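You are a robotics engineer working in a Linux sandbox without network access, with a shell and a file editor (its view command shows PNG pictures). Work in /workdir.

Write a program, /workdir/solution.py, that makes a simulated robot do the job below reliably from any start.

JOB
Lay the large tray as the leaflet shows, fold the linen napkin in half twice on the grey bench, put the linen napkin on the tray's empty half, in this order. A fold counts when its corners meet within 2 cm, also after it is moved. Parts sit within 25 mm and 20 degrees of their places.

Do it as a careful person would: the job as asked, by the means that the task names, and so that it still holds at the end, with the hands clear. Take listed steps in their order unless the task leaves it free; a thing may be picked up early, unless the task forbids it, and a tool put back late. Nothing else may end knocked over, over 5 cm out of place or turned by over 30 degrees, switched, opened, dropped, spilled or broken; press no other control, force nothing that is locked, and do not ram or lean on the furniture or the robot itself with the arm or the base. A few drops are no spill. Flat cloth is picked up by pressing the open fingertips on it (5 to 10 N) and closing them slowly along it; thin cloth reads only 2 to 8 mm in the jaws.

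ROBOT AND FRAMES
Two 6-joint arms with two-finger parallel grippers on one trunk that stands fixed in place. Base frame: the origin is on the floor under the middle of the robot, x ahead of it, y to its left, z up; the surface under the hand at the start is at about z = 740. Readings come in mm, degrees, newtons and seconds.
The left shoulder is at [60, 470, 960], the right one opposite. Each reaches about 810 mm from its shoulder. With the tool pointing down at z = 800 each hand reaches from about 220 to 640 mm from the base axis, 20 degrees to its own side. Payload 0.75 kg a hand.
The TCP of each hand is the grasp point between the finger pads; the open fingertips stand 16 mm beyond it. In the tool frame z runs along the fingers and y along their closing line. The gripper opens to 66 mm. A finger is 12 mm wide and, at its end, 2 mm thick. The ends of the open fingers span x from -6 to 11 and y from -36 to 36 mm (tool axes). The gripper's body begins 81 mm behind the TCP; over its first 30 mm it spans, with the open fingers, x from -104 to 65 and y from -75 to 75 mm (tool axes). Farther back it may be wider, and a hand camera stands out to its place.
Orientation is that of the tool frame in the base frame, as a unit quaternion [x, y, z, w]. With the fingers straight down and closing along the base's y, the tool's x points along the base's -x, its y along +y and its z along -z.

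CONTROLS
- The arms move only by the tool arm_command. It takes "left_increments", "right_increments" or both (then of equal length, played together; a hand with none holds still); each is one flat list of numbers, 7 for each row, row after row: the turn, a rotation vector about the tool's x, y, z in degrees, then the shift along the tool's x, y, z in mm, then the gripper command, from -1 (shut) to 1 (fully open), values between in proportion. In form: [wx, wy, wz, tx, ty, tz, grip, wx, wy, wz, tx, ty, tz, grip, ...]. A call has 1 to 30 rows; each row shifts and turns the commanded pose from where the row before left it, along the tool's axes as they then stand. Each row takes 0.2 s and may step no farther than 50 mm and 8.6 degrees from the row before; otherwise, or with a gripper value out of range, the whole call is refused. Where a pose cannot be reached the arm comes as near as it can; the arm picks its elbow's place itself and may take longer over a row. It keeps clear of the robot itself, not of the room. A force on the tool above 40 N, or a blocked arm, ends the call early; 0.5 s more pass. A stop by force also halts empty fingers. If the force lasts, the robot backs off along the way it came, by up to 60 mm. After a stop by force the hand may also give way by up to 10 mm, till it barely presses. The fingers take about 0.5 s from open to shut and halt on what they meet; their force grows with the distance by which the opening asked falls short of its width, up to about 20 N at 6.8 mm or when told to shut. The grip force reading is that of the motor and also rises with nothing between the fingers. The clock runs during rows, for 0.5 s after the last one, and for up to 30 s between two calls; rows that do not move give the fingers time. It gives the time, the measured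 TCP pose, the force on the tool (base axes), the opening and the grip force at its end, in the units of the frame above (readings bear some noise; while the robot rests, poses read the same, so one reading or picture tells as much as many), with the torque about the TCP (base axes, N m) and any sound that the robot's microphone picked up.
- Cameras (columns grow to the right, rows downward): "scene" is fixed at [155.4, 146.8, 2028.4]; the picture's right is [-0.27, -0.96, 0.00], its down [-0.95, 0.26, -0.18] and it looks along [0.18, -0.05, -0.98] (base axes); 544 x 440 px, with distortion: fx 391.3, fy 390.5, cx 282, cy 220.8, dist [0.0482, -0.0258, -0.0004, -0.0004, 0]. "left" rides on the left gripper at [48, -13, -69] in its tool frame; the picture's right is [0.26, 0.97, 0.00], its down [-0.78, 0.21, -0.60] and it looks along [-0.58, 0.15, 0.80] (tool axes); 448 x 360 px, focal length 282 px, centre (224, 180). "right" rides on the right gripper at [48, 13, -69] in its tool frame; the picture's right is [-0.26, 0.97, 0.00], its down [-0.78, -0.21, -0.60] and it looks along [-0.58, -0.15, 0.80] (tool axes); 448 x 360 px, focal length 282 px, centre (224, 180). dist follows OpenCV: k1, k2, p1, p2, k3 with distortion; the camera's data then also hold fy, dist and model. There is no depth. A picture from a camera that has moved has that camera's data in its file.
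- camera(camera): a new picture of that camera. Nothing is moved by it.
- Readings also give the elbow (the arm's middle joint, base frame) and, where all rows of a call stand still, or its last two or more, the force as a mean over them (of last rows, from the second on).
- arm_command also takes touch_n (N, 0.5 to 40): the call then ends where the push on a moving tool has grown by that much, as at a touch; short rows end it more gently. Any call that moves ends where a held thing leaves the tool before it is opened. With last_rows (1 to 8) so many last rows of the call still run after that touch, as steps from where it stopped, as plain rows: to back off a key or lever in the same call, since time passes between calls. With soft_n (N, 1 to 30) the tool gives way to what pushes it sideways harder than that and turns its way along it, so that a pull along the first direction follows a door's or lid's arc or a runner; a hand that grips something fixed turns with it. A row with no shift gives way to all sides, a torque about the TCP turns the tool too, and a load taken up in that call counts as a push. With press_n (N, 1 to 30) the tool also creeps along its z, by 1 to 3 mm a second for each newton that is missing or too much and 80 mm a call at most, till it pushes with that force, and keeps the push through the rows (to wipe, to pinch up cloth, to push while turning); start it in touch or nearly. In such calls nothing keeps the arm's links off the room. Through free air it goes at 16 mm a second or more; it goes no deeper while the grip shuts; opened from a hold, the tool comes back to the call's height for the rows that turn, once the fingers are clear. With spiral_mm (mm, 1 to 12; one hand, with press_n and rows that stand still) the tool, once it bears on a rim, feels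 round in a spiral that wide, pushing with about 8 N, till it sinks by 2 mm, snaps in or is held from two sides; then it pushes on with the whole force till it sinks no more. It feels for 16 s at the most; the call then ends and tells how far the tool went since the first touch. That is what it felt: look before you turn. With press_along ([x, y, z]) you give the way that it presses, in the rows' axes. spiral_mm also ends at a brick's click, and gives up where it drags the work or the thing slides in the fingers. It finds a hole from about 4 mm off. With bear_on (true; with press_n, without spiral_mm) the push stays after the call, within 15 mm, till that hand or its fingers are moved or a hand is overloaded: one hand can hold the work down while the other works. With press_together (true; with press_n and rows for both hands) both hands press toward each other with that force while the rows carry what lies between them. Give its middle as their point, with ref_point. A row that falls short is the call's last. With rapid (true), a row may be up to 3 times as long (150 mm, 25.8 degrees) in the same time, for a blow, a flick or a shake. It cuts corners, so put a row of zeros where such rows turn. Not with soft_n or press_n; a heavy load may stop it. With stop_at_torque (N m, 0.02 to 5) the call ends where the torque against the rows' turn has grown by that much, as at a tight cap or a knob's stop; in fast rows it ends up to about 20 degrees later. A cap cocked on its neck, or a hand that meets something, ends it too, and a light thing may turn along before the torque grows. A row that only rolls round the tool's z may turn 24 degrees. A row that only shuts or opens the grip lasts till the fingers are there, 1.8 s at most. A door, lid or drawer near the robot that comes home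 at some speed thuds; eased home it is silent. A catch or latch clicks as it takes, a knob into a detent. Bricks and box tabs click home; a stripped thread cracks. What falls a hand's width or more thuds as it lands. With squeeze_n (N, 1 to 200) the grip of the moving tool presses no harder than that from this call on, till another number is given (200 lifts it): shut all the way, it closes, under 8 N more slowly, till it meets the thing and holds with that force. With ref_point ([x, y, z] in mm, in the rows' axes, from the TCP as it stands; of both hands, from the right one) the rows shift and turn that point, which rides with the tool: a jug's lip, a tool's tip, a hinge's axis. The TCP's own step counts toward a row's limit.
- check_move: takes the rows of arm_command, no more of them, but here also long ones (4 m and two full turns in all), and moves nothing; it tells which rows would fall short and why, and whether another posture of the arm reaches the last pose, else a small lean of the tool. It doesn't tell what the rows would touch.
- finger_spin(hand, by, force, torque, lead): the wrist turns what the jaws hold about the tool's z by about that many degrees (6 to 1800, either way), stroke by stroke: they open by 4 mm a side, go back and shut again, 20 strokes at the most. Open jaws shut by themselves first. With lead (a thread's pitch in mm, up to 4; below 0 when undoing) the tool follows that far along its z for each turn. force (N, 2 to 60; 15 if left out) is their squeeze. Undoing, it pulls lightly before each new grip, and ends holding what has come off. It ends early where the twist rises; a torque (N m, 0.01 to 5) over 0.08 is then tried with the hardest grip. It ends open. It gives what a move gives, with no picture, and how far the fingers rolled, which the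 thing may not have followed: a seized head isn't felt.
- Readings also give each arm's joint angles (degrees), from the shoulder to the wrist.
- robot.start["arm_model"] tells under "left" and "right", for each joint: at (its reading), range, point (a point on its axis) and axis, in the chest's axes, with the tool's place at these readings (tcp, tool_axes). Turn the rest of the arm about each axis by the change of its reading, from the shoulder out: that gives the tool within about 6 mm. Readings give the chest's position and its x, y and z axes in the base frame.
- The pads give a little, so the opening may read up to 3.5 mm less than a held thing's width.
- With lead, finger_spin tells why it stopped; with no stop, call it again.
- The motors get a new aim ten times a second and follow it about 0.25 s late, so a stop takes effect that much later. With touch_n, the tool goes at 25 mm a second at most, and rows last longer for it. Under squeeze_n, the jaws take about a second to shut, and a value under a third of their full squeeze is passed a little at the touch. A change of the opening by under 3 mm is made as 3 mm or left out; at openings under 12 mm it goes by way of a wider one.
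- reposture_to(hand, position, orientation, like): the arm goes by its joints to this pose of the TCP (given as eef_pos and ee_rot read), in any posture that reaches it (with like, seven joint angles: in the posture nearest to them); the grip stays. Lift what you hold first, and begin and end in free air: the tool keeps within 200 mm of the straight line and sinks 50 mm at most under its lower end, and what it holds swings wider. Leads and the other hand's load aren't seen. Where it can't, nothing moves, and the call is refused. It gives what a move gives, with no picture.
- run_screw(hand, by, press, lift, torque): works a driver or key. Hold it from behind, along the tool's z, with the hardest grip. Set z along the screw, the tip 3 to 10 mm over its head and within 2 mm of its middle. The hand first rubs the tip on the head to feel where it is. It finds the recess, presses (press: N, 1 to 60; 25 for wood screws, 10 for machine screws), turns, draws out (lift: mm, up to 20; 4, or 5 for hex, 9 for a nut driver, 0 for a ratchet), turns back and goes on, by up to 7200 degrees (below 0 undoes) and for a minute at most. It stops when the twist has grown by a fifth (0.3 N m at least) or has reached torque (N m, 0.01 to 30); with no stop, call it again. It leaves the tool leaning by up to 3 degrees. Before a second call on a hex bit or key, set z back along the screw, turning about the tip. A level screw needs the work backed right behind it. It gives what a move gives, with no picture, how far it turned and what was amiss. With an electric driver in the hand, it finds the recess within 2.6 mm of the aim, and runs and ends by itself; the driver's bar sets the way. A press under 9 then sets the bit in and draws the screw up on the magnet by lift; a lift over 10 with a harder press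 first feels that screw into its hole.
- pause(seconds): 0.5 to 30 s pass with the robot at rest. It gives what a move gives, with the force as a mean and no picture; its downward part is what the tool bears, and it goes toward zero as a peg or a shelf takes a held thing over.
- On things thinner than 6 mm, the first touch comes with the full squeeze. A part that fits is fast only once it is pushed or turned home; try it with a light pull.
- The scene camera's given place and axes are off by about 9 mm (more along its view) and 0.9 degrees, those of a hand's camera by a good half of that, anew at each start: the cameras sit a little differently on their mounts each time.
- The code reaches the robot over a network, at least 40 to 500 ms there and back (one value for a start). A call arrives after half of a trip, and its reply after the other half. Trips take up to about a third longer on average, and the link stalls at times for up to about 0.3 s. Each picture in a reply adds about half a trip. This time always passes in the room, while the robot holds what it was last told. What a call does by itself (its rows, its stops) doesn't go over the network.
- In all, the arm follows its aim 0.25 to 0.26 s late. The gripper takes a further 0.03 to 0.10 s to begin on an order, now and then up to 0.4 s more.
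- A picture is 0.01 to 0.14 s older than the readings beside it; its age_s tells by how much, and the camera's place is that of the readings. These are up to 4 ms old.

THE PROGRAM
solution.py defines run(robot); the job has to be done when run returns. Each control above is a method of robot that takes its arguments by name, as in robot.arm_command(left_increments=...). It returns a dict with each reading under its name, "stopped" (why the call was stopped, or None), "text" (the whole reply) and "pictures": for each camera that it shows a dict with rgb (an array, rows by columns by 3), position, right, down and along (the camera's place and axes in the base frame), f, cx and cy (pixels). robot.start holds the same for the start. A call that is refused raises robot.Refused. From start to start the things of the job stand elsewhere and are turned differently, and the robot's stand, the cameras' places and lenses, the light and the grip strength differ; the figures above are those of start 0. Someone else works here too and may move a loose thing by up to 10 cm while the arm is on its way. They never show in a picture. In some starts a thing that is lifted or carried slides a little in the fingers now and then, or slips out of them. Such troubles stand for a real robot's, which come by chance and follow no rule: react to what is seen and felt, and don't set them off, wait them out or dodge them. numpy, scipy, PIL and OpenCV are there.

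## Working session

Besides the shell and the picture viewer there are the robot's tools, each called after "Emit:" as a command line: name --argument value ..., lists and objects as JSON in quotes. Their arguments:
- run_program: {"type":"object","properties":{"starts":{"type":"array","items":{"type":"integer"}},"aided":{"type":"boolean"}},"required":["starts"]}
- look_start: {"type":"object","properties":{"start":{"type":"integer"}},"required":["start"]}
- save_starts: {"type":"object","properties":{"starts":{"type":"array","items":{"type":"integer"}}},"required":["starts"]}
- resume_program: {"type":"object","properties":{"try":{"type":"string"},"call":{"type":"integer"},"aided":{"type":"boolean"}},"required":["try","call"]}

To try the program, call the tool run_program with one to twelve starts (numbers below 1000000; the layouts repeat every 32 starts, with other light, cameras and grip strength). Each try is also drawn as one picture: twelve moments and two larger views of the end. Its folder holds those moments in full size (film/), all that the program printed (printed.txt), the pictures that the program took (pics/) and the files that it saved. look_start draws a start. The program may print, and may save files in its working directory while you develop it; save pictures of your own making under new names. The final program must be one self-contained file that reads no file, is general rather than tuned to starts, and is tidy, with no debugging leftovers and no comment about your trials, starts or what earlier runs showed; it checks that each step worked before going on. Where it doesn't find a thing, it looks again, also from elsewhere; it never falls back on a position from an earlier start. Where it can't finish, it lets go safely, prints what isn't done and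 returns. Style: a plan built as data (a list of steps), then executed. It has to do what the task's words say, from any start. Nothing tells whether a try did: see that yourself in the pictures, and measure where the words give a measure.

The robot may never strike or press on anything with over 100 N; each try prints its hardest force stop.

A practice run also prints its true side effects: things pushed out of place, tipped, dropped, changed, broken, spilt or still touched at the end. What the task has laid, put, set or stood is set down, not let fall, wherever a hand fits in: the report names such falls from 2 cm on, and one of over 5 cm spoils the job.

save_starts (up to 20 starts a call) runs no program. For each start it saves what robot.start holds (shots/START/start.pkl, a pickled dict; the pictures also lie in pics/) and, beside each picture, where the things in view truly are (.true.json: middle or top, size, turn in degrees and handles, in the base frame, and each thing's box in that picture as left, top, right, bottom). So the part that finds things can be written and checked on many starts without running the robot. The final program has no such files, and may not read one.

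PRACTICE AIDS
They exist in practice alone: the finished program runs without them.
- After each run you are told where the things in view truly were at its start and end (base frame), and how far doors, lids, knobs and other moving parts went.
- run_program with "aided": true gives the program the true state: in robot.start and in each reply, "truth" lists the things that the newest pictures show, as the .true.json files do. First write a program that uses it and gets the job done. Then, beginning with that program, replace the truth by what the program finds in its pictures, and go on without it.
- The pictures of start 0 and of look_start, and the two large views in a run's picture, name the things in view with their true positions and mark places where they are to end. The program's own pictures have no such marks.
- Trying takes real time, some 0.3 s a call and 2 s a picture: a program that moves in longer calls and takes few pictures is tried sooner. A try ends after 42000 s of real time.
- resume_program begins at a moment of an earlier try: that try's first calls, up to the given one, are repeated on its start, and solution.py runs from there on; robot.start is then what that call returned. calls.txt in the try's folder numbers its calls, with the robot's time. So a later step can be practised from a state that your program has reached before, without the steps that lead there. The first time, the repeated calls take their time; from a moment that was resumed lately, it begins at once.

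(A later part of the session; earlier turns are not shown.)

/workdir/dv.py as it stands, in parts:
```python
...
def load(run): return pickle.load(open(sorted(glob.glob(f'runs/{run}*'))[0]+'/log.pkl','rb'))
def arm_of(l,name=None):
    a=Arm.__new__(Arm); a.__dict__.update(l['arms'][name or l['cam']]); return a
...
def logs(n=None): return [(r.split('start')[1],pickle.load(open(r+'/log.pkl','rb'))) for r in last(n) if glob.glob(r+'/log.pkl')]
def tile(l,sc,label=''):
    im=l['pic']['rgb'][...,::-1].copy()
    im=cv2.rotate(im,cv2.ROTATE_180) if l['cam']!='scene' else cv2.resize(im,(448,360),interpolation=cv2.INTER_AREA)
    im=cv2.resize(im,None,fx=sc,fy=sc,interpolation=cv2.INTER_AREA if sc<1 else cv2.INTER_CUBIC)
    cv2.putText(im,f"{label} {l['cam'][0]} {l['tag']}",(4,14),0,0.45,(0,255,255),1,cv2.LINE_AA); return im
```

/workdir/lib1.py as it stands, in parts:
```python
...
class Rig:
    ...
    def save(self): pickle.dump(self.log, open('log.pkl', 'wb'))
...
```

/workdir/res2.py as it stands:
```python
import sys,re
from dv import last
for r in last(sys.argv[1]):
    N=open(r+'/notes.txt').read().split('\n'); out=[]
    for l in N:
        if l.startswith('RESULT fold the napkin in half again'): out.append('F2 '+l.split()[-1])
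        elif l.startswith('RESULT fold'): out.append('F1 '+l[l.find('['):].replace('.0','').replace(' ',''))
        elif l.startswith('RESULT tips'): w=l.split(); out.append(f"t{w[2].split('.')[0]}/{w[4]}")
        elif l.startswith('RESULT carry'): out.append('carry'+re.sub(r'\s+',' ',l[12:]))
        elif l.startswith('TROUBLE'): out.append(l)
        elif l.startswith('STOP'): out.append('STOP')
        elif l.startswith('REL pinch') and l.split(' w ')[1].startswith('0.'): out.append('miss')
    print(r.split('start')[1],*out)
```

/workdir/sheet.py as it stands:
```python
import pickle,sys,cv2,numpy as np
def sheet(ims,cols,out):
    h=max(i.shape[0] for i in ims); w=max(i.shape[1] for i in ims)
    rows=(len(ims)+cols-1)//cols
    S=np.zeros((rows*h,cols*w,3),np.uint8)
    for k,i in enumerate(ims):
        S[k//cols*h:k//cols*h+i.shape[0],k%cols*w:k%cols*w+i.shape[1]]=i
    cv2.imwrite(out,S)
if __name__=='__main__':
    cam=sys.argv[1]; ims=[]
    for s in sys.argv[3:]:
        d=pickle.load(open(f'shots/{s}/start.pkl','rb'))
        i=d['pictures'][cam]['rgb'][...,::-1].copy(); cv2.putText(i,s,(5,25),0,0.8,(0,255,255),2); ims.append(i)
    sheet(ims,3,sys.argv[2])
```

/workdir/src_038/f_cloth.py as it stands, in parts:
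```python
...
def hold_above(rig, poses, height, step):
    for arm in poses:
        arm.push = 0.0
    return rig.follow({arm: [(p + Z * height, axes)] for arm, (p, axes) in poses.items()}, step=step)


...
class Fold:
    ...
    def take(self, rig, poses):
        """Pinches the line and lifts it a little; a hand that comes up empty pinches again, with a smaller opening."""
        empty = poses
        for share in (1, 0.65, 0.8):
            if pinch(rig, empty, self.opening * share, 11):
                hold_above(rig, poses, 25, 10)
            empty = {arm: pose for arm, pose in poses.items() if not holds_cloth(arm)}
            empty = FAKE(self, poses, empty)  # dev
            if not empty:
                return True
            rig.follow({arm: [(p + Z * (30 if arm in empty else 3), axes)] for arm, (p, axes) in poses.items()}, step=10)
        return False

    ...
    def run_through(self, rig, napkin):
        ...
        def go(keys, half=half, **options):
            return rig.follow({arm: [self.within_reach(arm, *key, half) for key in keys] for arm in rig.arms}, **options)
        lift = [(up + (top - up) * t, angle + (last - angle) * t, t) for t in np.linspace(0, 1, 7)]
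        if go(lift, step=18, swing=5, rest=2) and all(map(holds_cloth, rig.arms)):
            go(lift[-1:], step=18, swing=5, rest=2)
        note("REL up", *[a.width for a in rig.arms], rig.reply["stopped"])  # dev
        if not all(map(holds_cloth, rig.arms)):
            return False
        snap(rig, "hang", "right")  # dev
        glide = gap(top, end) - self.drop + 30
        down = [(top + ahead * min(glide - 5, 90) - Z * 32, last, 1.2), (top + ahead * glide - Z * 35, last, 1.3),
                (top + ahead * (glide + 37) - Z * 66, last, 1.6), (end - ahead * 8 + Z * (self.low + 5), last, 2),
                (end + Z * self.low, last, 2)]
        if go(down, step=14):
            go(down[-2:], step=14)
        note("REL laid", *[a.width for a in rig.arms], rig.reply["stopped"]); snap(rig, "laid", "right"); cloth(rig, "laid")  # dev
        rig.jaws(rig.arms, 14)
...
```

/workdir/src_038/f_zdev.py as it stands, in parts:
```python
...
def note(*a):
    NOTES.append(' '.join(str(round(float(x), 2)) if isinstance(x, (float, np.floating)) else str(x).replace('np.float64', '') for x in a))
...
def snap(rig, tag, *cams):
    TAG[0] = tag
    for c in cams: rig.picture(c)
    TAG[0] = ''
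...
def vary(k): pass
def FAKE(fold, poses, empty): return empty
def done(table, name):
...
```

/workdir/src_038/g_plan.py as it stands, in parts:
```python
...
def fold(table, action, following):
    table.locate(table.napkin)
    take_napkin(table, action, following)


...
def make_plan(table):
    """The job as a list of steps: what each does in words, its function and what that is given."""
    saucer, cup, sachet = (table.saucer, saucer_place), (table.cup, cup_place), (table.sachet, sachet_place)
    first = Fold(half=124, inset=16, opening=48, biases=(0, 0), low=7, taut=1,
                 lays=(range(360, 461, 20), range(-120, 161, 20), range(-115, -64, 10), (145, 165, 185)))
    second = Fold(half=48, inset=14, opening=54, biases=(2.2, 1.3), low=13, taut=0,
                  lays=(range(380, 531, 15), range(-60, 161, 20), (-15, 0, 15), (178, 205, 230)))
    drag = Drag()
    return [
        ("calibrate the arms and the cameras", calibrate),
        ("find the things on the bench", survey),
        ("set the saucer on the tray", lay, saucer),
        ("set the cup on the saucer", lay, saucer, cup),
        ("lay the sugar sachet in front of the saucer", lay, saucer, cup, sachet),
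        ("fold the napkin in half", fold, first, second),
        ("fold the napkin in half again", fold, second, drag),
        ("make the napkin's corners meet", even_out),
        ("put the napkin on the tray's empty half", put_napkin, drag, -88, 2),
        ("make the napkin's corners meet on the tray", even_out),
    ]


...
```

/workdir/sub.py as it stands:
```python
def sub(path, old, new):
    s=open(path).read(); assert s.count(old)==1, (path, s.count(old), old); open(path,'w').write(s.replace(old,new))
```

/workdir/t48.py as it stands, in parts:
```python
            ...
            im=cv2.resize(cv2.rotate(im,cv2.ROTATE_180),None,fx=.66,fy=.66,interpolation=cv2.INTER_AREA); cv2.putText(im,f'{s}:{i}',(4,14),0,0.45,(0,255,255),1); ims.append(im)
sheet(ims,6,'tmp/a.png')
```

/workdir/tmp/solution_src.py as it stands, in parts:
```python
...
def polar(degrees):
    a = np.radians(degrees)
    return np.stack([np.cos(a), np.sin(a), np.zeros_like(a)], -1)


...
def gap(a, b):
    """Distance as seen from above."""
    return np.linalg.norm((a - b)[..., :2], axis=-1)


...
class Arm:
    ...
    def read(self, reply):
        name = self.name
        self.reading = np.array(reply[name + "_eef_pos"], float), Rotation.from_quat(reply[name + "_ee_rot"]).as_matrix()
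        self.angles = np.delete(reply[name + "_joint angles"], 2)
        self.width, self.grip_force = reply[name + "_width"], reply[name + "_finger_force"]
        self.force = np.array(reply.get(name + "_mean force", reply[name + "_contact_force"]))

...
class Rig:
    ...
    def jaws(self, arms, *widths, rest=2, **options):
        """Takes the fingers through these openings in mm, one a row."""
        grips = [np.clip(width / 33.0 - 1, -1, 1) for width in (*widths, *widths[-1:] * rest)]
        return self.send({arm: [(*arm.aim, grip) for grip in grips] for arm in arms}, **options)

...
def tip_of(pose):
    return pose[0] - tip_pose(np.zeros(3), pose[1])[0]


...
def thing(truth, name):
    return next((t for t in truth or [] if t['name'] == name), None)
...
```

```bash
cd /workdir && cat > t56.py <<'EOF'
# fold-2 left width over the calls from pinch to top; F1 width as reference
from dv import *
import re
R=np.load('tmp/f2.npy')
for row in R[np.argsort(R[:,4])]:
    if row[4]>1.85 and row[2]<2.6: continue
    r=glob.glob(f'runs/{int(row[0]):03d}_start{int(row[1])}')[0]; C=pickle.load(open(r+'/calls.pkl','rb')); seqs=[]; cur=[]
    for c in C:
        a=c['arms']
        if all(a[n]['grip']<-.9 for n in a) : cur.append((a['left']['width'],a['right']['width']))
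        elif cur: seqs.append(cur); cur=[]
    print(int(row[0]),int(row[1]),'F1',int(row[7]),'F2',int(row[6]),'L',*[[w[0] for w in s] for s in seqs[:1]+seqs[-1:]],'R',[w[1] for w in seqs[-1]])
EOF
python3 t56.py
```

```text
38 161 F1 12 F2 26 L [1.5, 1.5, 1.5, 1.5] [1.5, 1.5, 1.5, 1.5] R [2.1, 2.1, 2.1, 2.1]
29 0 F1 7 F2 94 L [1.6, 1.6, 1.6, 1.6] [32.3, 1.6, 1.6, 1.6] R [33.0, 1.9, 1.9, 1.9]
37 128 F1 2 F2 29 L [1.6, 1.6, 1.6, 1.6] [4.9, 1.6, 1.6, 1.6] R [3.6, 2.2, 2.2, 2.2]
31 40 F1 7 F2 13 L [1.6, 1.6, 1.6, 1.6] [3.9, 1.6, 1.6, 1.6] R [2.0, 2.0, 2.0, 2.0]
38 164 F1 9 F2 15 L [1.6, 1.6, 1.6, 1.6] [3.6, 1.6, 1.6, 1.6] R [3.2, 2.0, 2.0, 2.0]
39 207 F1 8 F2 49 L [1.6, 1.6, 1.6, 1.6] [3.1, 1.6, 1.6, 1.6] R [2.2, 2.2, 1.9, 1.9]
34 34 F1 18 F2 17 L [1.6, 1.6, 1.6, 1.6] [1.6, 1.6, 1.6, 1.6] R [2.0, 2.0, 2.0, 2.0]
34 3 F1 16 F2 26 L [1.7, 1.7, 1.7, 1.7] [1.7, 1.7, 1.7, 1.7] R [2.0, 2.0, 2.0, 2.0]
36 98 F1 3 F2 11 L [1.6, 1.6, 1.6, 1.6] [1.8, 1.8, 1.7, 1.8] R [4.3, 2.0, 2.0, 2.0]
35 3 F1 13 F2 23 L [2.6, 1.7, 1.7, 1.7] [2.0, 1.7, 1.7, 1.7] R [2.0, 2.0, 2.0, 2.0]
39 201 F1 9 F2 43 L [1.5, 1.5, 1.5, 1.5] [4.2, 1.7, 1.7, 1.7] R [3.0, 2.1, 2.1, 2.1]
39 197 F1 7 F2 11 L [1.7, 1.7, 1.7, 1.7] [2.0, 1.7, 1.7, 1.7] R [2.0, 2.0, 2.0, 2.0]
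37 142 F1 20 F2 37 L [0.0, 0.0] [1.7, 1.7, 1.7, 1.7] R [2.2, 1.9, 1.9, 1.9]
30 37 F1 6 F2 19 L [1.7, 1.7, 1.7, 1.7] [1.7, 1.7, 1.7, 1.7] R [2.0, 2.0, 2.0, 2.0]
32 4 F1 4 F2 12 L [1.7, 1.7, 1.7, 1.7] [1.7, 1.7, 1.7, 1.7] R [2.0, 2.0, 2.0, 2.0]
35 2 F1 6 F2 26 L [1.6, 1.6, 1.6, 1.6] [1.8, 1.8, 1.8, 1.8] R [2.0, 2.0, 2.0, 2.0]
37 133 F1 15 F2 19 L [1.7, 1.7, 1.6, 1.6] [2.6, 1.8, 1.8, 1.8] R [2.5, 2.3, 2.3, 2.3]
37 139 F1 6 F2 10 L [1.8, 1.5, 1.8, 1.5] [1.8, 1.8, 1.8, 1.8] R [2.1, 2.1, 2.1, 2.1]
36 97 F1 19 F2 21 L [1.6, 1.6, 1.6, 1.6] [4.0, 1.8, 1.8, 1.8] R [1.8, 1.8, 1.8, 1.8]
35 7 F1 5 F2 20 L [1.9, 1.9, 1.9, 1.9] [1.8, 1.8, 1.8, 1.8] R [2.2, 2.1, 2.1, 2.1]
36 109 F1 14 F2 12 L [0.0, 0.0] [2.1, 1.8, 1.8, 1.8] R [2.1, 2.1, 2.1, 2.1]
36 104 F1 7 F2 24 L [1.8, 1.4, 1.4, 1.4] [1.8, 1.8, 1.8, 1.8] R [2.8, 2.4, 2.4, 2.4]
39 192 F1 5 F2 18 L [1.8, 1.8, 1.8, 1.8] [1.8, 1.8, 1.8, 1.8] R [3.1, 2.1, 2.1, 2.1]
39 193 F1 10 F2 26 L [1.8, 1.8, 1.8, 1.8] [3.6, 1.8, 1.8, 1.8] R [4.3, 2.2, 2.2, 2.2]
38 162 F1 15 F2 34 L [1.6, 1.6, 1.6, 1.6] [1.8, 1.8, 1.8, 1.8] R [4.4, 2.1, 2.1, 2.1]
38 174 F1 13 F2 22 L [1.7, 1.7, 1.7, 1.6] [1.8, 1.8, 1.8, 1.8] R [2.0, 1.9, 2.0, 2.0]
36 96 F1 6 F2 8 L [1.4, 1.4] [1.8, 1.8, 1.8, 1.8] R [3.6, 2.2, 2.2, 2.2]
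35 12 F1 3 F2 22 L [1.8, 1.8, 1.8, 1.8] [2.1, 2.1, 1.8, 1.8] R [2.1, 2.1, 2.1, 2.1]
31 41 F1 6 F2 23 L [1.6, 1.6, 1.6, 1.6] [3.7, 1.8, 1.8, 1.8] R [2.8, 2.5, 2.1, 2.1]
32 5 F1 5 F2 9 L [1.8, 1.5, 1.8, 1.5] [1.8, 1.8, 1.8, 1.8] R [2.2, 2.0, 2.0, 2.0]
30 13 F1 2 F2 19 L [1.8, 1.5, 1.8, 1.8] [1.8, 1.8, 1.8, 1.8] R [1.8, 1.8, 1.8, 1.8]
32 15 F1 7 F2 7 L [1.7, 1.7, 1.5, 1.7] [2.0, 1.8, 2.0, 1.8] R [2.8, 2.7, 2.7, 2.7]
39 206 F1 5 F2 24 L [1.6, 1.6, 1.6, 1.6] [3.5, 1.8, 1.8, 1.8] R [2.1, 2.1, 2.1, 2.1]
38 166 F1 17 F2 12 L [1.8, 1.8, 1.8, 1.8] [4.9, 1.8, 1.8, 1.8] R [4.9, 2.4, 2.4, 2.4]
38 173 F1 16 F2 23 L [1.7, 1.7, 1.6, 1.6] [1.9, 1.8, 1.8, 1.8] R [2.0, 2.0, 2.0, 2.0]
39 203 F1 11 F2 16 L [1.6, 1.6, 1.6, 1.6] [1.8, 1.8, 1.8, 1.8] R [2.2, 2.2, 2.2, 2.2]
38 170 F1 21 F2 45 L [1.5, 1.5, 1.8, 1.5] [1.8, 1.8, 1.8, 1.8] R [2.1, 2.1, 2.1, 2.1]
35 9 F1 8 F2 9 L [1.5, 1.5, 1.5] [4.2, 1.9, 1.9, 1.9] R [5.3, 2.3, 2.3, 2.3]
31 67 F1 3 F2 15 L [1.7, 1.7, 1.7, 1.7] [2.9, 1.9, 1.9, 1.9] R [3.6, 1.9, 1.9, 1.9]
39 199 F1 4 F2 25 L [1.7, 1.7, 1.7, 1.7] [4.9, 1.9, 1.9, 1.9, 1.9] R [4.2, 2.1, 2.1, 2.1, 2.1]
37 136 F1 5 F2 16 L [5.3, 1.7, 1.9, 1.7] [4.3, 1.9, 1.9, 1.9] R [3.1, 2.2, 2.2, 2.2]
36 100 F1 11 F2 14 L [0.0, 0.0] [3.7, 1.9, 1.9, 1.9] R [4.0, 2.2, 2.2, 2.2]
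35 0 F1 11 F2 142 L [1.6, 1.6, 1.6] [4.5, 1.9, 1.9, 1.9] R [4.8, 1.9, 1.9, 1.9]
32 0 F1 6 F2 7 L [1.6, 1.6, 1.6, 1.6] [5.4, 1.9, 1.9, 1.9] R [4.8, 2.2, 2.2, 2.2]
30 36 F1 7 F2 24 L [1.6, 1.6, 1.6, 1.6] [4.3, 2.0, 2.0, 2.0] R [2.0, 2.0, 2.0, 2.0]
29 1 F1 8 F2 9 L [1.5, 1.5, 0.8, 0.8] [3.8, 2.0, 2.0, 2.0] R [5.0, 2.2, 2.1, 2.1]
29 2 F1 8 F2 21 L [1.6, 1.6, 1.6, 1.6] [3.6, 2.0, 1.8, 1.8] R [3.6, 2.0, 2.0, 2.0]
30 35 F1 9 F2 17 L [1.6, 1.6, 1.6, 1.6] [5.1, 2.0, 2.0, 2.0] R [2.1, 2.1, 2.1, 2.1]
36 103 F1 7 F2 12 L [1.7, 1.7, 1.7, 1.7] [3.6, 2.0, 2.0, 2.0] R [4.5, 2.2, 2.0, 2.0]
31 71 F1 5 F2 31 L [1.6, 1.6, 1.6, 1.6] [3.6, 2.0, 2.0, 2.0] R [4.0, 2.0, 2.0, 2.0]
30 12 F1 6 F2 17 L [1.8, 1.8, 1.8, 1.8] [3.1, 2.1, 2.1, 2.1] R [2.1, 2.1, 2.1, 2.1]
37 143 F1 5 F2 12 L [1.8, 1.8, 1.8, 1.8] [3.2, 2.2, 2.2, 2.2] R [3.6, 2.2, 2.2, 2.2]
37 132 F1 9 F2 13 L [1.6, 1.6, 1.6, 1.6] [2.7, 2.3, 2.3, 2.3] R [2.6, 2.4, 2.3, 2.3]
```

```bash
cd /workdir && cat > t57.py <<'EOF'
# fold-2: how far each layer is drawn in at the pinch
from dv import *
R=np.load('tmp/f2.npy'); out=[]
def own(l):
    t=thing(l['truth'],'linen napkin'); return None if not t else A(t['own_corners'])
for row in R:
    if row[7]>19: continue
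    r=glob.glob(f'runs/{int(row[0]):03d}_start{int(row[1])}')[0]; L=pickle.load(open(r+'/log.pkl','rb'))
    laid=[i for i,l in enumerate(L) if l['tag']=='laid']
    if len(laid)<2: continue
    p=max(k for k in range(laid[1]) if L[k]['tag']=='pinch'); h=max(k for k in range(p) if L[k]['tag']=='hover napkin')
    b=next((own(L[k]) for k in (h,h-1,h-2) if own(L[k]) is not None),None); a=next((own(L[k]) for k in (p,p-1) if own(L[k]) is not None),None)
    p1=max(k for k in range(laid[0]) if L[k]['tag']=='pinch'); c1=next(own(L[k]) for k in (p1,p1-1) if own(L[k]) is not None)
    if a is None or b is None: continue
    N=open(r+'/notes.txt').read().split('\n'); import re
    plan=[float(x) for x in re.findall(r'-?\d+\.?\d*',[l for l in N if l.startswith('plan fold')][0])]
    mid,ang,end,eang=A(plan[:2]),plan[3],A(plan[4:6]),plan[7]
    way=np.sign((end-b[:,:2].mean(0))@polar(eang-90)[:2]); top=((c1[:,:2]-mid)@polar(ang-90)[:2]*way<0)
    d=lambda c,m:gap(*c[m]); op=-polar(eang-90)*way
    lft=arm_of(L[p],'left'); tip=tip_of(lft.pose)
    out.append((row[0],row[1],row[2],row[4],row[6],d(b,top)-d(a,top),d(b,~top)-d(a,~top),(b[top].mean(0)-b[~top].mean(0))@op,(b[~top].mean(0)-tip)@op,row[-1],row[-3],row[11+2]))
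O=A(out); np.save('tmp/f2b.npy',O)
print('run start wL up F2 | drawn top, bottom | top longer | inset on bottom | half pitch F')
for o in O[np.argsort(O[:,6])]: print(*[f'{x:.0f}' if i not in(2,3) else x for i,x in enumerate(o)])
EOF
python3 t57.py | awk 'NR<32 || NR%4==0'
```

```text
run start wL up F2 | drawn top, bottom | top longer | inset on bottom | half pitch F
29 0 32.3 1.6 94 24 24 -2 10 9 32 20
34 3 1.7 1.7 26 41 42 -14 11 47 36 19
38 160 1.9 1.9 49 72 47 15 -5 47 32 19
37 128 4.9 1.6 29 51 51 -1 12 45 36 19
29 3 2.0 2.0 24 51 51 2 10 9 32 17
38 162 1.8 1.8 34 54 51 11 0 48 32 17
39 199 4.9 1.9 25 54 52 -2 17 44 36 16
32 3 2.0 2.0 23 56 52 -4 10 230 32 18
38 164 3.6 1.6 15 55 53 -9 8 46 36 18
31 41 3.7 1.8 23 53 54 3 14 9 32 19
36 97 4.0 1.8 21 51 54 10 2 44 36 20
39 201 4.2 1.7 43 56 54 -8 13 42 36 19
37 136 4.3 1.9 16 50 54 1 12 43 36 17
31 45 2.0 2.0 74 56 55 -2 18 9 32 18
38 166 4.9 1.8 12 52 56 8 3 45 36 18
29 10 1.9 1.9 15 69 56 4 3 9 32 16
35 7 1.8 1.8 20 55 56 0 14 46 36 18
36 98 1.8 1.7 11 57 57 -0 14 44 36 19
31 40 3.9 1.6 13 56 57 -1 14 9 32 19
30 14 2.0 2.0 16 62 58 10 -1 9 32 20
36 103 3.6 2.0 12 55 58 5 16 42 36 16
36 104 1.8 1.8 24 66 58 6 6 44 36 19
36 110 1.9 1.9 18 58 58 7 4 45 36 18
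34 34 1.6 1.6 17 46 58 -13 13 48 32 18
31 70 2.0 2.0 17 57 58 3 10 9 32 17
37 134 1.9 1.9 16 62 59 6 6 46 36 18
31 71 3.6 2.0 31 59 59 -2 21 9 32 17
39 202 2.0 2.0 7 69 59 1 11 42 36 19
32 0 5.4 1.9 7 60 59 -1 14 230 32 18
37 133 2.6 1.8 19 62 59 11 5 48 32 19
35 2 1.8 1.8 26 60 59 4 8 45 36 18
38 174 1.8 1.8 22 64 60 9 0 44 36 19
36 109 2.1 1.8 12 70 61 -6 12 46 36 19
39 195 2.0 2.0 14 61 61 7 6 42 36 20
39 206 3.5 1.8 24 56 62 -2 10 42 36 21
30 12 3.1 2.1 17 64 63 -1 8 9 32 17
39 196 1.9 1.9 17 68 64 -6 7 43 36 13
35 5 2.0 2.0 14 59 64 -1 16 46 36 18
32 15 2.0 1.8 7 57 65 -1 9 230 32 18
30 36 4.3 2.0 24 64 66 -1 6 9 32 19
36 100 3.7 1.9 14 68 67 -9 9 45 36 17
35 12 2.1 1.8 22 69 68 1 10 48 32 18
38 167 2.0 2.0 13 71 69 -9 16 46 36 16
39 197 2.0 1.7 11 65 71 3 14 45 36 17
```

```bash
cd /workdir && python3 - <<'EOF'
from sub import sub
sub('src/g_plan.py','opening=48, biases=(0, 0)','opening=57, biases=(0, 0)')
sub('src/g_plan.py','opening=54, biases=(2.2, 1.3)','opening=60, biases=(1.0, 0.5)')
sub('src/f_cloth.py','''                hold_above(rig, poses, 25, 10)
''','''                hold_above(rig, poses, 3, 2)
                note("REL eased", *[a.width for a in rig.arms])  # dev
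                hold_above(rig, poses, 25, 6)
                PROBE(self, rig)  # dev
''')
sub('src/f_zdev.py','def FAKE(','def PROBE(fold, rig): pass\ndef FAKE(')
sub('src/f_cloth.py','snap(rig, "hang", "right")','snap(rig, "hang", "left", "right")')
EOF
cat > exp.py <<'EOF'
_make_plan = make_plan
def make_plan(table):
    plan = _make_plan(table)
    return plan[:2] + plan[5:8]
def PROBE(fold, rig):
    w = [a.width for a in rig.arms]
    if fold.widest < 100: snap(rig, 'raised', 'left')
    rig.jaws(rig.arms, 0, rest=3, squeeze_n=3); w += [a.width for a in rig.arms]
    rig.jaws(rig.arms, 0, rest=1, squeeze_n=200); w += [a.width for a in rig.arms]
    note('REL probe', w)
EOF
./mk.sh exp.py && python3 dry.py 2 7 2>&1 | tail -20
```

```text
     lean changed left 1.2 -8.0 [-6.   5.8]
     lean changed left 1.3 -8.0 [-6.   7.1]
     plan fold [429.3  80.1 740. ] 105.0 to [470. -20. 740.] 90.0 [36. 30. 10.] [36. 30. 10.] ease 7.29 run 230.0 half 47.0
     plan corner left 45.0 0.0 -90.0 16.0 9.0
     plan corner left 45.0 0.0 -90.0 0.0 9.0
     plan corner left 90.0 0.0 -90.0 16.0 9.0
     plan corner left 45.0 0.0 -90.0 16.0 9.0
     plan corner left 45.0 0.0 -90.0 0.0 9.0
call 40 left slack 0.6 dq 46 [405. -15. 783.]
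7 t 152 calls 58 cpu 4
     plan fold [ 450. -150.  740.] 92.05 to [ 400. -120.  740.] 165.0 [ 16. -30.  10.] [  0. -30. -20.] ease 3.93 run 145.0 half 124.0
     plan fold [410.7 -79.9 740. ] 75.0 to [440. -60. 740.] 105.0 [ 36.  30. -30.] [36. 30. 10.] ease 1.33 run 178.0 half 47.0
     lean changed left 2 -4.0 [0.8 4.4]
     lean changed left 2 -4.0 [1.4 4.2]
     lean changed left 2 -8.0 [-0.  6.]
     plan corner left 60.0 0.0 -90.0 16.0 9.0
     plan corner left 60.0 0.0 -90.0 0.0 9.0
     plan corner left 150.0 0.0 90.0 16.0 9.0
     plan corner left 60.0 0.0 -90.0 16.0 9.0
     plan corner left 60.0 0.0 -90.0 0.0 9.0
```

Emit:
run_program --starts '[224,225,226,227,228,229,231,233,235,237,238,239]' --aided true

```text
start 224: the program ran to its end; ended at 243 s after 101 calls; force stops 0; side effects: none; picture: runs/040_start224/film.png
truly, at the start (base frame, mm): green saucer middle [326.0, 265.0, 751.0], turned -85.0 degrees; green cup middle [639.0, 252.0, 771.0], turned 117.0 degrees; sugar sachet middle [567.0, -303.0, 781.0], turned -78.0 degrees; linen napkin middle [400.0, -50.0, 740.0], its own corners [[255.0, 85.0, 740.0], [265.0, -195.0, 740.0], [545.0, -185.0, 740.0], [535.0, 95.0, 740.0]], 100% lying open; grey bench top [560.0, -150.0, 740.0], turned -90.0 degrees; tray's empty half top [390.0, -332.0, 748.0], turned -90.0 degrees; large wooden tray middle [390.0, -415.0, 748.0], turned -90.0 degrees; sugar holder middle [567.0, -303.0, 752.0], turned -78.0 degrees
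truly, at the end (base frame, mm): green saucer middle [326.0, 265.0, 751.0], turned -85.0 degrees; green cup middle [639.0, 252.0, 771.0], turned 117.0 degrees; sugar sachet middle [567.0, -303.0, 781.0], turned -78.0 degrees; linen napkin middle [428.0, -37.0, 745.0], its own corners [[369.0, 40.0, 746.0], [376.0, 31.0, 741.0], [380.0, 28.0, 740.0], [376.0, 40.0, 746.0]], 20% lying open; grey bench top [560.0, -150.0, 740.0], turned -90.0 degrees; tray's empty half top [390.0, -332.0, 748.0], turned -90.0 degrees; large wooden tray middle [390.0, -415.0, 748.0], turned -90.0 degrees

start 225: the program ran to its end; ended at 266 s after 109 calls; force stops 0; side effects: none; picture: runs/040_start225/film.png
truly, at the start (base frame, mm): green saucer middle [337.0, 254.0, 751.0], turned -117.0 degrees; green cup middle [594.0, 213.0, 771.0], turned 32.0 degrees; sugar sachet middle [635.0, -357.0, 781.0], turned -95.0 degrees; linen napkin middle [450.0, -50.0, 740.0], its own corners [[305.0, 85.0, 740.0], [315.0, -195.0, 740.0], [595.0, -185.0, 740.0], [585.0, 95.0, 740.0]], 100% lying open; grey bench top [610.0, -150.0, 740.0], turned -90.0 degrees; tray's empty half top [440.0, -332.0, 748.0], turned -90.0 degrees
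truly, at the end (base frame, mm): green saucer middle [337.0, 254.0, 751.0], turned -117.0 degrees; green cup middle [594.0, 213.0, 771.0], turned 32.0 degrees; sugar sachet middle [635.0, -357.0, 781.0], turned -95.0 degrees; linen napkin middle [430.0, -46.0, 745.0], its own corners [[371.0, 14.0, 744.0], [368.0, 9.0, 740.0], [376.0, 17.0, 740.0], [370.0, 5.0, 741.0]], 18% lying open; grey bench top [610.0, -150.0, 740.0], turned -90.0 degrees; tray's empty half top [440.0, -332.0, 748.0], turned -90.0 degrees; large wooden tray middle [440.0, -415.0, 748.0], turned -90.0 degrees

start 226: the program ran to its end; ended at 239 s after 98 calls; force stops 0; side effects: none; picture: runs/040_start226/film.png
truly, at the start (base frame, mm): green saucer middle [366.0, 304.0, 751.0], turned -102.0 degrees; green cup middle [646.0, 289.0, 771.0], turned 149.0 degrees; sugar sachet middle [629.0, -267.0, 781.0], turned -84.0 degrees; linen napkin middle [450.0, 50.0, 740.0], its own corners [[305.0, 185.0, 740.0], [315.0, -95.0, 740.0], [595.0, -85.0, 740.0], [585.0, 195.0, 740.0]], 100% lying open; grey bench top [610.0, -50.0, 740.0], turned -90.0 degrees; tray's empty half top [440.0, -232.0, 748.0], turned -90.0 degrees; brass finial middle [400.0, -1040.0, 775.0], turned -90.0 degrees; brass finial middle [450.0, -1040.0, 775.0], turned -90.0 degrees
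truly, at the end (base frame, mm): green saucer middle [366.0, 304.0, 751.0], turned -102.0 degrees; green cup middle [646.0, 289.0, 771.0], turned 149.0 degrees; sugar sachet middle [629.0, -267.0, 781.0], turned -84.0 degrees; linen napkin middle [456.0, -12.0, 745.0], its own corners [[386.0, 41.0, 740.0], [381.0, 36.0, 742.0], [373.0, 36.0, 741.0], [387.0, 39.0, 741.0]], 20% lying open; grey bench top [610.0, -50.0, 740.0], turned -90.0 degrees; tray's empty half top [440.0, -232.0, 748.0], turned -90.0 degrees; large wooden tray middle [440.0, -315.0, 748.0], turned -90.0 degrees

start 227: the program ran to its end; ended at 289 s after 117 calls; force stops 0; side effects: none; picture: runs/040_start227/film.png
truly, at the start (base frame, mm): green saucer middle [417.0, 437.0, 751.0], turned 99.0 degrees; green cup middle [656.0, 191.0, 771.0], turned 133.0 degrees; sugar sachet middle [572.0, -59.0, 781.0], turned -113.0 degrees; linen napkin middle [343.0, 234.0, 740.0], its own corners [[204.0, 375.0, 740.0], [202.0, 95.0, 740.0], [482.0, 93.0, 740.0], [484.0, 373.0, 740.0]], 100% lying open; grey bench top [560.0, 100.0, 740.0], turned -90.0 degrees; tray's empty half top [390.0, -82.0, 748.0], turned -90.0 degrees; brass finial middle [400.0, -890.0, 775.0], turned -90.0 degrees; brass finial middle [350.0, -890.0, 775.0], turned -90.0 degrees; brass finial middle [450.0, -890.0, 775.0], turned -90.0 degrees; post board middle [420.0, -940.0, 757.0], turned -90.0 degrees
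truly, at the end (base frame, mm): green saucer middle [417.0, 437.0, 751.0], turned 99.0 degrees; green cup middle [656.0, 191.0, 771.0], turned 133.0 degrees; sugar sachet middle [572.0, -59.0, 781.0], turned -113.0 degrees; linen napkin middle [418.0, 104.0, 745.0], its own corners [[380.0, 181.0, 741.0], [378.0, 176.0, 749.0], [375.0, 178.0, 749.0], [377.0, 176.0, 748.0]], 17% lying open; grey bench top [560.0, 100.0, 740.0], turned -90.0 degrees; tray's empty half top [390.0, -82.0, 748.0], turned -90.0 degrees

start 228: the program ran to its end; ended at 246 s after 110 calls; force stops 0; side effects: none; picture: runs/040_start228/film.png
truly, at the start (base frame, mm): green saucer middle [359.0, 208.0, 751.0], turned -117.0 degrees; green cup middle [550.0, 223.0, 771.0], turned -72.0 degrees; sugar sachet middle [649.0, -346.0, 781.0], turned -92.0 degrees; linen napkin middle [481.0, -106.0, 740.0], its own corners [[335.0, 28.0, 740.0], [347.0, -252.0, 740.0], [627.0, -240.0, 740.0], [615.0, 40.0, 740.0]], 100% lying open; grey bench top [610.0, -200.0, 740.0], turned -90.0 degrees; tray's empty half top [440.0, -382.0, 748.0], turned -90.0 degrees; large wooden tray middle [440.0, -465.0, 748.0], turned -90.0 degrees; sugar holder middle [649.0, -346.0, 752.0], turned -92.0 degrees; leaflet middle [792.0, -407.0, 873.0], turned -87.0 degrees
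truly, at the end (base frame, mm): green saucer middle [359.0, 208.0, 751.0], turned -117.0 degrees; green cup middle [550.0, 223.0, 771.0], turned -72.0 degrees; sugar sachet middle [649.0, -346.0, 781.0], turned -92.0 degrees; linen napkin middle [446.0, -14.0, 747.0], its own corners [[377.0, 37.0, 753.0], [377.0, 32.0, 749.0], [379.0, 35.0, 752.0], [378.0, 30.0, 751.0]], 18% lying open; grey bench top [610.0, -200.0, 740.0], turned -90.0 degrees; tray's empty half top [440.0, -382.0, 748.0], turned -90.0 degrees; large wooden tray middle [440.0, -465.0, 748.0], turned -90.0 degrees

start 229: the program ran to its end; ended at 240 s after 103 calls; force stops 0; side effects: none; picture: runs/040_start229/film.png
truly, at the start (base frame, mm): green saucer middle [366.0, 333.0, 751.0], turned 16.0 degrees; green cup middle [634.0, 200.0, 771.0], turned 46.0 degrees; sugar sachet middle [580.0, -113.0, 781.0], turned -66.0 degrees; linen napkin middle [400.0, 0.0, 740.0], its own corners [[255.0, 135.0, 740.0], [265.0, -145.0, 740.0], [545.0, -135.0, 740.0], [535.0, 145.0, 740.0]], 100% lying open; grey bench top [560.0, -100.0, 740.0], turned -90.0 degrees; tray's empty half top [390.0, -282.0, 748.0], turned -90.0 degrees; microwave timer dial middle [550.0, 876.0, 1007.0], turned to 0.0 degrees (shut 0.0, open 300.0); large wooden tray middle [390.0, -365.0, 748.0], turned -90.0 degrees; sugar holder middle [580.0, -113.0, 752.0], turned -66.0 degrees; leaflet middle [785.0, -353.0, 873.0], turned -93.0 degrees
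truly, at the end (base frame, mm): green saucer middle [366.0, 333.0, 751.0], turned 16.0 degrees; green cup middle [634.0, 200.0, 771.0], turned 46.0 degrees; sugar sachet middle [583.0, -111.0, 781.0], turned -71.0 degrees; linen napkin middle [428.0, 26.0, 743.0], its own corners [[389.0, 105.0, 740.0], [382.0, 105.0, 741.0], [373.0, 101.0, 741.0], [393.0, 99.0, 741.0]], 20% lying open; grey bench top [560.0, -100.0, 740.0], turned -90.0 degrees; tray's empty half top [390.0, -282.0, 748.0], turned -90.0 degrees; large wooden tray middle [390.0, -365.0, 748.0], turned -90.0 degrees
truly, parts that move: microwave timer dial turns from 0 (shut) to 300 (open) degrees: 0 at the start, 0 to 0 on the way, 0 at the end

start 231: the program ran to its end; ended at 275 s after 111 calls; force stops 0; side effects: none; picture: runs/040_start231/film.png
truly, at the start (base frame, mm): green saucer middle [338.0, 184.0, 751.0], turned -86.0 degrees; green cup middle [524.0, 92.0, 771.0], turned -37.0 degrees; sugar sachet middle [629.0, -354.0, 781.0], turned -80.0 degrees; linen napkin middle [450.0, -150.0, 740.0], its own corners [[305.0, -15.0, 740.0], [315.0, -295.0, 740.0], [595.0, -285.0, 740.0], [585.0, -5.0, 740.0]], 100% lying open; grey bench top [610.0, -250.0, 740.0], turned -90.0 degrees; tray's empty half top [440.0, -432.0, 748.0], turned -90.0 degrees; microwave timer dial middle [600.0, 727.0, 1007.0], turned to 0.0 degrees (shut 0.0, open 300.0); microwave power dial middle [600.0, 727.0, 1104.0], turned to 180.0 degrees (shut 0.0, open 180.0); large wooden tray middle [440.0, -515.0, 748.0], turned -90.0 degrees; sugar holder middle [629.0, -354.0, 752.0], turned -80.0 degrees
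truly, at the end (base frame, mm): green saucer middle [338.0, 184.0, 751.0], turned -86.0 degrees; green cup middle [524.0, 92.0, 771.0], turned -37.0 degrees; sugar sachet middle [629.0, -354.0, 781.0], turned -80.0 degrees; linen napkin middle [421.0, -57.0, 749.0], its own corners [[348.0, -9.0, 741.0], [353.0, -11.0, 740.0], [354.0, 0.0, 742.0], [352.0, -8.0, 742.0]], 20% lying open; grey bench top [610.0, -250.0, 740.0], turned -90.0 degrees; tray's empty half top [440.0, -432.0, 748.0], turned -90.0 degrees; large wooden tray middle [440.0, -515.0, 748.0], turned -90.0 degrees
truly, parts that move: microwave timer dial turns from 0 (shut) to 300 (open) degrees: 0 at the start, 0 to 0 on the way, 0 at the end; microwave power dial turns from 0 (shut) to 180 (open) degrees: 180 at the start, 180 to 180 on the way, 180 at the end

start 233: the program ran to its end; ended at 225 s after 98 calls; force stops 0; side effects: none; picture: runs/040_start233/film.png
truly, at the start (base frame, mm): green saucer middle [356.0, 323.0, 751.0], turned -86.0 degrees; green cup middle [665.0, 180.0, 771.0], turned -74.0 degrees; sugar sachet middle [629.0, -223.0, 781.0], turned -75.0 degrees; linen napkin middle [442.0, 42.0, 740.0], its own corners [[290.0, 168.0, 740.0], [316.0, -110.0, 740.0], [594.0, -84.0, 740.0], [568.0, 194.0, 740.0]], 100% lying open; grey bench top [610.0, -50.0, 740.0], turned -90.0 degrees; tray's empty half top [440.0, -232.0, 748.0], turned -90.0 degrees; brass finial middle [400.0, -1040.0, 775.0], turned -90.0 degrees; brass finial middle [450.0, -1040.0, 775.0], turned -90.0 degrees; dark post middle [450.0, -1090.0, 830.0], turned -90.0 degrees
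truly, at the end (base frame, mm): green saucer middle [356.0, 323.0, 751.0], turned -86.0 degrees; green cup middle [665.0, 180.0, 771.0], turned -74.0 degrees; sugar sachet middle [629.0, -223.0, 781.0], turned -75.0 degrees; linen napkin middle [444.0, 42.0, 744.0], its own corners [[422.0, 135.0, 740.0], [418.0, 130.0, 742.0], [419.0, 121.0, 742.0], [386.0, 106.0, 745.0]], 20% lying open; grey bench top [610.0, -50.0, 740.0], turned -90.0 degrees; tray's empty half top [440.0, -232.0, 748.0], turned -90.0 degrees; large wooden tray middle [440.0, -315.0, 748.0], turned -90.0 degrees

start 235: the program ran to its end; ended at 237 s after 98 calls; force stops 0; side effects: none; picture: runs/040_start235/film.png
truly, at the start (base frame, mm): green saucer middle [400.0, 396.0, 751.0], turned -84.0 degrees; green cup middle [582.0, 274.0, 771.0], turned -81.0 degrees; sugar sachet middle [566.0, -218.0, 781.0], turned -94.0 degrees; linen napkin middle [386.0, 16.0, 740.0], its own corners [[239.0, 148.0, 740.0], [254.0, -131.0, 740.0], [533.0, -116.0, 740.0], [518.0, 163.0, 740.0]], 100% lying open; grey bench top [560.0, -100.0, 740.0], turned -90.0 degrees; tray's empty half top [390.0, -282.0, 748.0], turned -90.0 degrees; brass finial middle [400.0, -1090.0, 775.0], turned -90.0 degrees
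truly, at the end (base frame, mm): green saucer middle [400.0, 396.0, 751.0], turned -84.0 degrees; green cup middle [582.0, 274.0, 771.0], turned -81.0 degrees; sugar sachet middle [566.0, -218.0, 781.0], turned -94.0 degrees; linen napkin middle [433.0, -6.0, 746.0], its own corners [[369.0, 58.0, 741.0], [372.0, 58.0, 743.0], [371.0, 60.0, 743.0], [369.0, 50.0, 742.0]], 18% lying open; grey bench top [560.0, -100.0, 740.0], turned -90.0 degrees; tray's empty half top [390.0, -282.0, 748.0], turned -90.0 degrees; large wooden tray middle [390.0, -365.0, 748.0], turned -90.0 degrees

start 237: the program ran to its end; ended at 243 s after 99 calls; force stops 0; side effects: none; picture: runs/040_start237/film.png
truly, at the start (base frame, mm): green saucer middle [348.0, 207.0, 751.0], turned -160.0 degrees; green cup middle [559.0, 192.0, 771.0], turned -155.0 degrees; sugar sachet middle [652.0, -294.0, 781.0], turned -103.0 degrees; linen napkin middle [466.0, -80.0, 740.0], its own corners [[317.0, 50.0, 740.0], [336.0, -229.0, 740.0], [615.0, -210.0, 740.0], [596.0, 69.0, 740.0]], 100% lying open; grey bench top [610.0, -200.0, 740.0], turned -90.0 degrees; tray's empty half top [440.0, -382.0, 748.0], turned -90.0 degrees; large wooden tray middle [440.0, -465.0, 748.0], turned -90.0 degrees; sugar holder middle [652.0, -294.0, 752.0], turned -103.0 degrees; leaflet middle [811.0, -412.0, 873.0], turned -85.0 degrees
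truly, at the end (base frame, mm): green saucer middle [348.0, 207.0, 751.0], turned -160.0 degrees; green cup middle [559.0, 192.0, 771.0], turned -155.0 degrees; sugar sachet middle [652.0, -294.0, 781.0], turned -103.0 degrees; linen napkin middle [426.0, -5.0, 744.0], its own corners [[365.0, 61.0, 745.0], [357.0, 57.0, 740.0], [365.0, 60.0, 740.0], [369.0, 58.0, 745.0]], 19% lying open; grey bench top [610.0, -200.0, 740.0], turned -90.0 degrees; tray's empty half top [440.0, -382.0, 748.0], turned -90.0 degrees; large wooden tray middle [440.0, -465.0, 748.0], turned -90.0 degrees

start 238: the program ran to its end; ended at 306 s after 114 calls; force stops 0; side effects: none; picture: runs/040_start238/film.png
truly, at the start (base frame, mm): green saucer middle [417.0, 218.0, 751.0], turned -5.0 degrees; green cup middle [601.0, 197.0, 771.0], turned 30.0 degrees; sugar sachet middle [579.0, -360.0, 781.0], turned -71.0 degrees; linen napkin middle [375.0, -53.0, 740.0], its own corners [[245.0, 97.0, 740.0], [225.0, -183.0, 740.0], [505.0, -202.0, 740.0], [525.0, 77.0, 740.0]], 100% lying open; grey bench top [560.0, -150.0, 740.0], turned -90.0 degrees; tray's empty half top [390.0, -332.0, 748.0], turned -90.0 degrees; large wooden tray middle [390.0, -415.0, 748.0], turned -90.0 degrees; sugar holder middle [579.0, -360.0, 752.0], turned -71.0 degrees
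truly, at the end (base frame, mm): green saucer middle [417.0, 218.0, 751.0], turned -5.0 degrees; green cup middle [601.0, 197.0, 771.0], turned 30.0 degrees; sugar sachet middle [579.0, -360.0, 781.0], turned -71.0 degrees; linen napkin middle [460.0, -61.0, 748.0], its own corners [[380.0, -32.0, 740.0], [382.0, -43.0, 741.0], [383.0, -40.0, 740.0], [382.0, -35.0, 741.0]], 18% lying open; grey bench top [560.0, -150.0, 740.0], turned -90.0 degrees; tray's empty half top [390.0, -332.0, 748.0], turned -90.0 degrees; large wooden tray middle [390.0, -415.0, 748.0], turned -90.0 degrees

start 239: the program ran to its end; ended at 279 s after 111 calls; force stops 0; side effects: none; picture: runs/040_start239/film.png
truly, at the start (base frame, mm): green saucer middle [418.0, 281.0, 751.0], turned 174.0 degrees; green cup middle [701.0, 187.0, 771.0], turned 86.0 degrees; sugar sachet middle [621.0, -116.0, 781.0], turned -87.0 degrees; linen napkin middle [450.0, 50.0, 740.0], its own corners [[305.0, 185.0, 740.0], [315.0, -95.0, 740.0], [595.0, -85.0, 740.0], [585.0, 195.0, 740.0]], 100% lying open; grey bench top [610.0, -50.0, 740.0], turned -90.0 degrees; tray's empty half top [440.0, -232.0, 748.0], turned -90.0 degrees; large wooden tray middle [440.0, -315.0, 748.0], turned -90.0 degrees; sugar holder middle [621.0, -116.0, 752.0], turned -87.0 degrees
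truly, at the end (base frame, mm): green saucer middle [418.0, 281.0, 751.0], turned 174.0 degrees; green cup middle [701.0, 187.0, 771.0], turned 86.0 degrees; sugar sachet middle [621.0, -116.0, 781.0], turned -87.0 degrees; linen napkin middle [433.0, -22.0, 745.0], its own corners [[383.0, 43.0, 740.0], [382.0, 43.0, 743.0], [380.0, 46.0, 740.0], [377.0, 37.0, 740.0]], 18% lying open; grey bench top [610.0, -50.0, 740.0], turned -90.0 degrees; tray's empty half top [440.0, -232.0, 748.0], turned -90.0 degrees; large wooden tray middle [440.0, -315.0, 748.0], turned -90.0 degrees
```

```bash
cd /workdir; python3 ca.py 040 2>&1 | tail -12; python3 res2.py 040; for d in runs/040_*; do echo ${d##*start} $(grep -h "REL eased\|REL probe\|REL up" $d/notes.txt | sed 's/REL //; s/None//' | tr '\n' ' '); done
```

```text
224  | F1 lean 10,-20 w-1 L[1, -3] R[-11, -3] h10 o0.44 | F2 75>90 w[1.9, 1.9] lv[0.0, -1.3] asym -12 [-4,-3] [0,9] [7,9] h19 = 16
225  | F1 lean 10,-20 w-1 L[-8, 3] R[-7, 3] h13 o0.44 | F2 73>90 w[2.0, 2.2] lv[-0.1, -0.2] asym 4 [-18,9] [-9,-6] [-13,5] h24 = 20
226  | F1 lean -30,20 w1 L[-2, 3] R[-4, 2] h17 o0.45 | F2 86>90 w[2.0, 2.0] lv[-0.2, -0.2] asym 6 [1,2] [6,-3] [14,-3] h19 = 14
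227  | F1 lean -20,20 w1 L[-1, 1] R[0, 1] h18 o0.41 | F2 93>75 w[1.9, 2.2] lv[-0.6, -0.2] asym -2 [-15,14] [2,-1] [5,0] h26 = 25
228  | F1 lean 30,-20 w-1 L[-3, 1] R[-1, 3] h14 o0.42 | F2 84>90 w[5.4, 6.2] lv[-0.3, -0.4] asym -3 [-8,12] [-5,8] [-7,13] h22 = 15
229  | F1 lean -30,20 w1 L[4, 3] R[6, 4] h13 o0.44 | F2 94>75 w[1.9, 1.9] lv[0.3, -0.0] asym 10 [5,5] [12,3] [20,-3] h18 = 20
231  | F1 lean 10,-20 w-1 L[0, -1] R[0, -1] h14 o0.45 | F2 76>105 w[2.1, 2.1] lv[-0.3, -0.1] asym -5 [-10,16] [10,-3] [13,-4] h31 = 31
233  | F1 lean -30,30 w1 L[18, -3] R[7, -4] h11 o0.44 | F2 105>75 w[2.0, 5.2] lv[-0.2, 0.0] asym 3 [-27,37] [-25,31] [-28,23] h18 = 46
235  | F1 lean -30,20 w1 L[2, 1] R[1, 1] h14 o0.42 | F2 91>90 w[2.2, 2.2] lv[-0.2, -0.3] asym -4 [0,8] [-3,8] [-2,10] h23 = 10
237  | F1 lean 10,-20 w-1 L[-5, 1] R[-4, 0] h17 o0.44 | F2 76>90 w[2.0, 2.0] lv[0.0, -0.3] asym -2 [-8,3] [-12,1] [-8,4] h22 = 12
238  | F1 lean 10,-20 w-1 L[-2, 0] R[-2, 0] h14 o0.43 | F2 74>105 w[1.9, 2.2] lv[-0.4, -0.1] asym -10 [-8,13] [-9,21] [-7,24] h22 = 25
239  | F1 lean -30,30 w1 L[12, -1] R[-1, -2] h10 o0.43 | F2 102>90 w[1.9, 1.9] lv[-0.2, -0.1] asym -5 [-16,24] [-9,18] [-5,17] h18 = 29
224 F1 [3,11,11,3] F2 17 t4/17
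225 F1 [9,8,8,9] F2 20 t23/20 t14/13
226 F1 [4,5,5,4] F2 14 t6/14
227 F1 [2,2,2,2] F2 25 t27/25 STOP t3/10
228 F1 [4,3,3,4] F2 16 t16/16 t8/7
229 F1 [5,7,7,5] F2 20 t12/20
231 F1 [1,1,1,1] F2 31 t32/31 t14/11
233 F1 [19,9,9,19] F2 46 t9/46
235 F1 [2,3,3,2] F2 10 t4/10
237 F1 [7,4,4,7] F2 13 t11/13
238 F1 [2,2,2,2] F2 25 t27/25 t14/11
239 F1 [12,3,3,12] F2 29 t30/29 t11/9
224 eased 1.5 1.5 probe [1.5, 1.5, 1.9, 1.9, 1.5, 1.5] up 1.5 1.5 eased 1.9 1.9 probe [1.9, 1.9, 2.3, 2.7, 1.9, 1.9] up 1.9 1.9
225 eased 1.8 1.8 probe [1.8, 1.8, 2.0, 2.0, 1.8, 1.8] up 1.8 1.8 eased 2.0 2.2 probe [2.0, 2.2, 2.2, 2.8, 2.0, 2.0] up 2.0 2.0
226 eased 2.0 2.0 probe [2.0, 2.0, 2.0, 2.0, 2.0, 2.0] up 2.0 2.0 eased 2.0 2.0 probe [2.0, 2.0, 2.3, 2.3, 2.0, 2.0] up 2.0 2.0
227 eased 1.9 1.9 probe [1.9, 1.9, 2.2, 1.9, 1.9, 1.9] up 1.9 1.9 eased 1.9 1.9 probe [1.9, 1.9, 2.2, 2.2, 1.9, 1.9] up 1.9 1.9
228 eased 2.2 1.6 probe [2.2, 1.6, 2.2, 1.9, 2.2, 1.6] up 2.2 1.6 eased 1.9 2.2 probe [1.9, 2.2, 2.4, 2.4, 1.9, 2.2] up 1.9 2.2
229 eased 1.6 1.6 probe [1.6, 1.6, 1.9, 1.9, 1.6, 1.6] up 1.6 1.6 eased 1.9 1.9 probe [1.9, 1.9, 2.2, 2.5, 1.9, 1.9] up 1.9 1.9
231 eased 1.9 1.7 probe [1.9, 1.7, 2.1, 1.9, 1.9, 1.7] up 1.9 1.7 eased 2.1 2.1 probe [2.1, 2.1, 2.3, 2.3, 1.9, 2.1] up 1.9 2.1
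233 eased 1.6 1.8 probe [1.6, 1.8, 2.0, 2.0, 1.6, 1.8] up 1.6 1.6 eased 2.0 2.2 probe [2.0, 2.2, 2.3, 2.5, 2.0, 2.2] up 1.8 2.2
235 eased 1.9 1.8 probe [1.9, 1.8, 1.9, 2.2, 1.9, 1.8] up 1.9 1.8 eased 2.0 2.2 probe [2.0, 2.2, 2.5, 2.4, 2.0, 2.2] up 2.0 2.2
237 eased 1.6 1.6 probe [1.6, 1.6, 2.0, 2.0, 1.6, 1.6] up 1.6 1.6 eased 2.0 2.0 probe [2.0, 2.0, 2.3, 2.3, 2.0, 2.0] up 2.0 2.0
238 eased 1.9 2.2 probe [1.9, 2.2, 2.2, 2.2, 1.9, 2.2] up 1.9 2.2 eased 1.9 2.2 probe [1.9, 2.2, 2.2, 2.6, 1.9, 2.2] up 1.9 2.2
239 eased 1.9 1.9 probe [1.9, 1.9, 1.9, 1.9, 1.9, 1.9] up 1.9 1.9 eased 1.9 1.9 probe [1.9, 1.9, 2.2, 2.2, 1.9, 1.9] up 1.9 1.9
```

```bash
cd /workdir && python3 - <<'EOF'
from dv import *
ims=[]
for s,L in logs('040'):
    i=[i for i,l in enumerate(L) if l['tag']=='raised'][-1]
    for k in (i,i+1):
        im=tile(L[k],1,f'{s}:{k}'); im=np.clip((im/np.percentile(im,97))**.6*255,0,255).astype(np.uint8)
        im=im[100:,60:390].copy(); cv2.putText(im,f'{s} {L[k]["tag"]}',(4,14),0,.5,(0,255,255),1); ims.append(im)
sheet(ims,6,'tmp/a.png')
EOF
```

```text
(no output)
```

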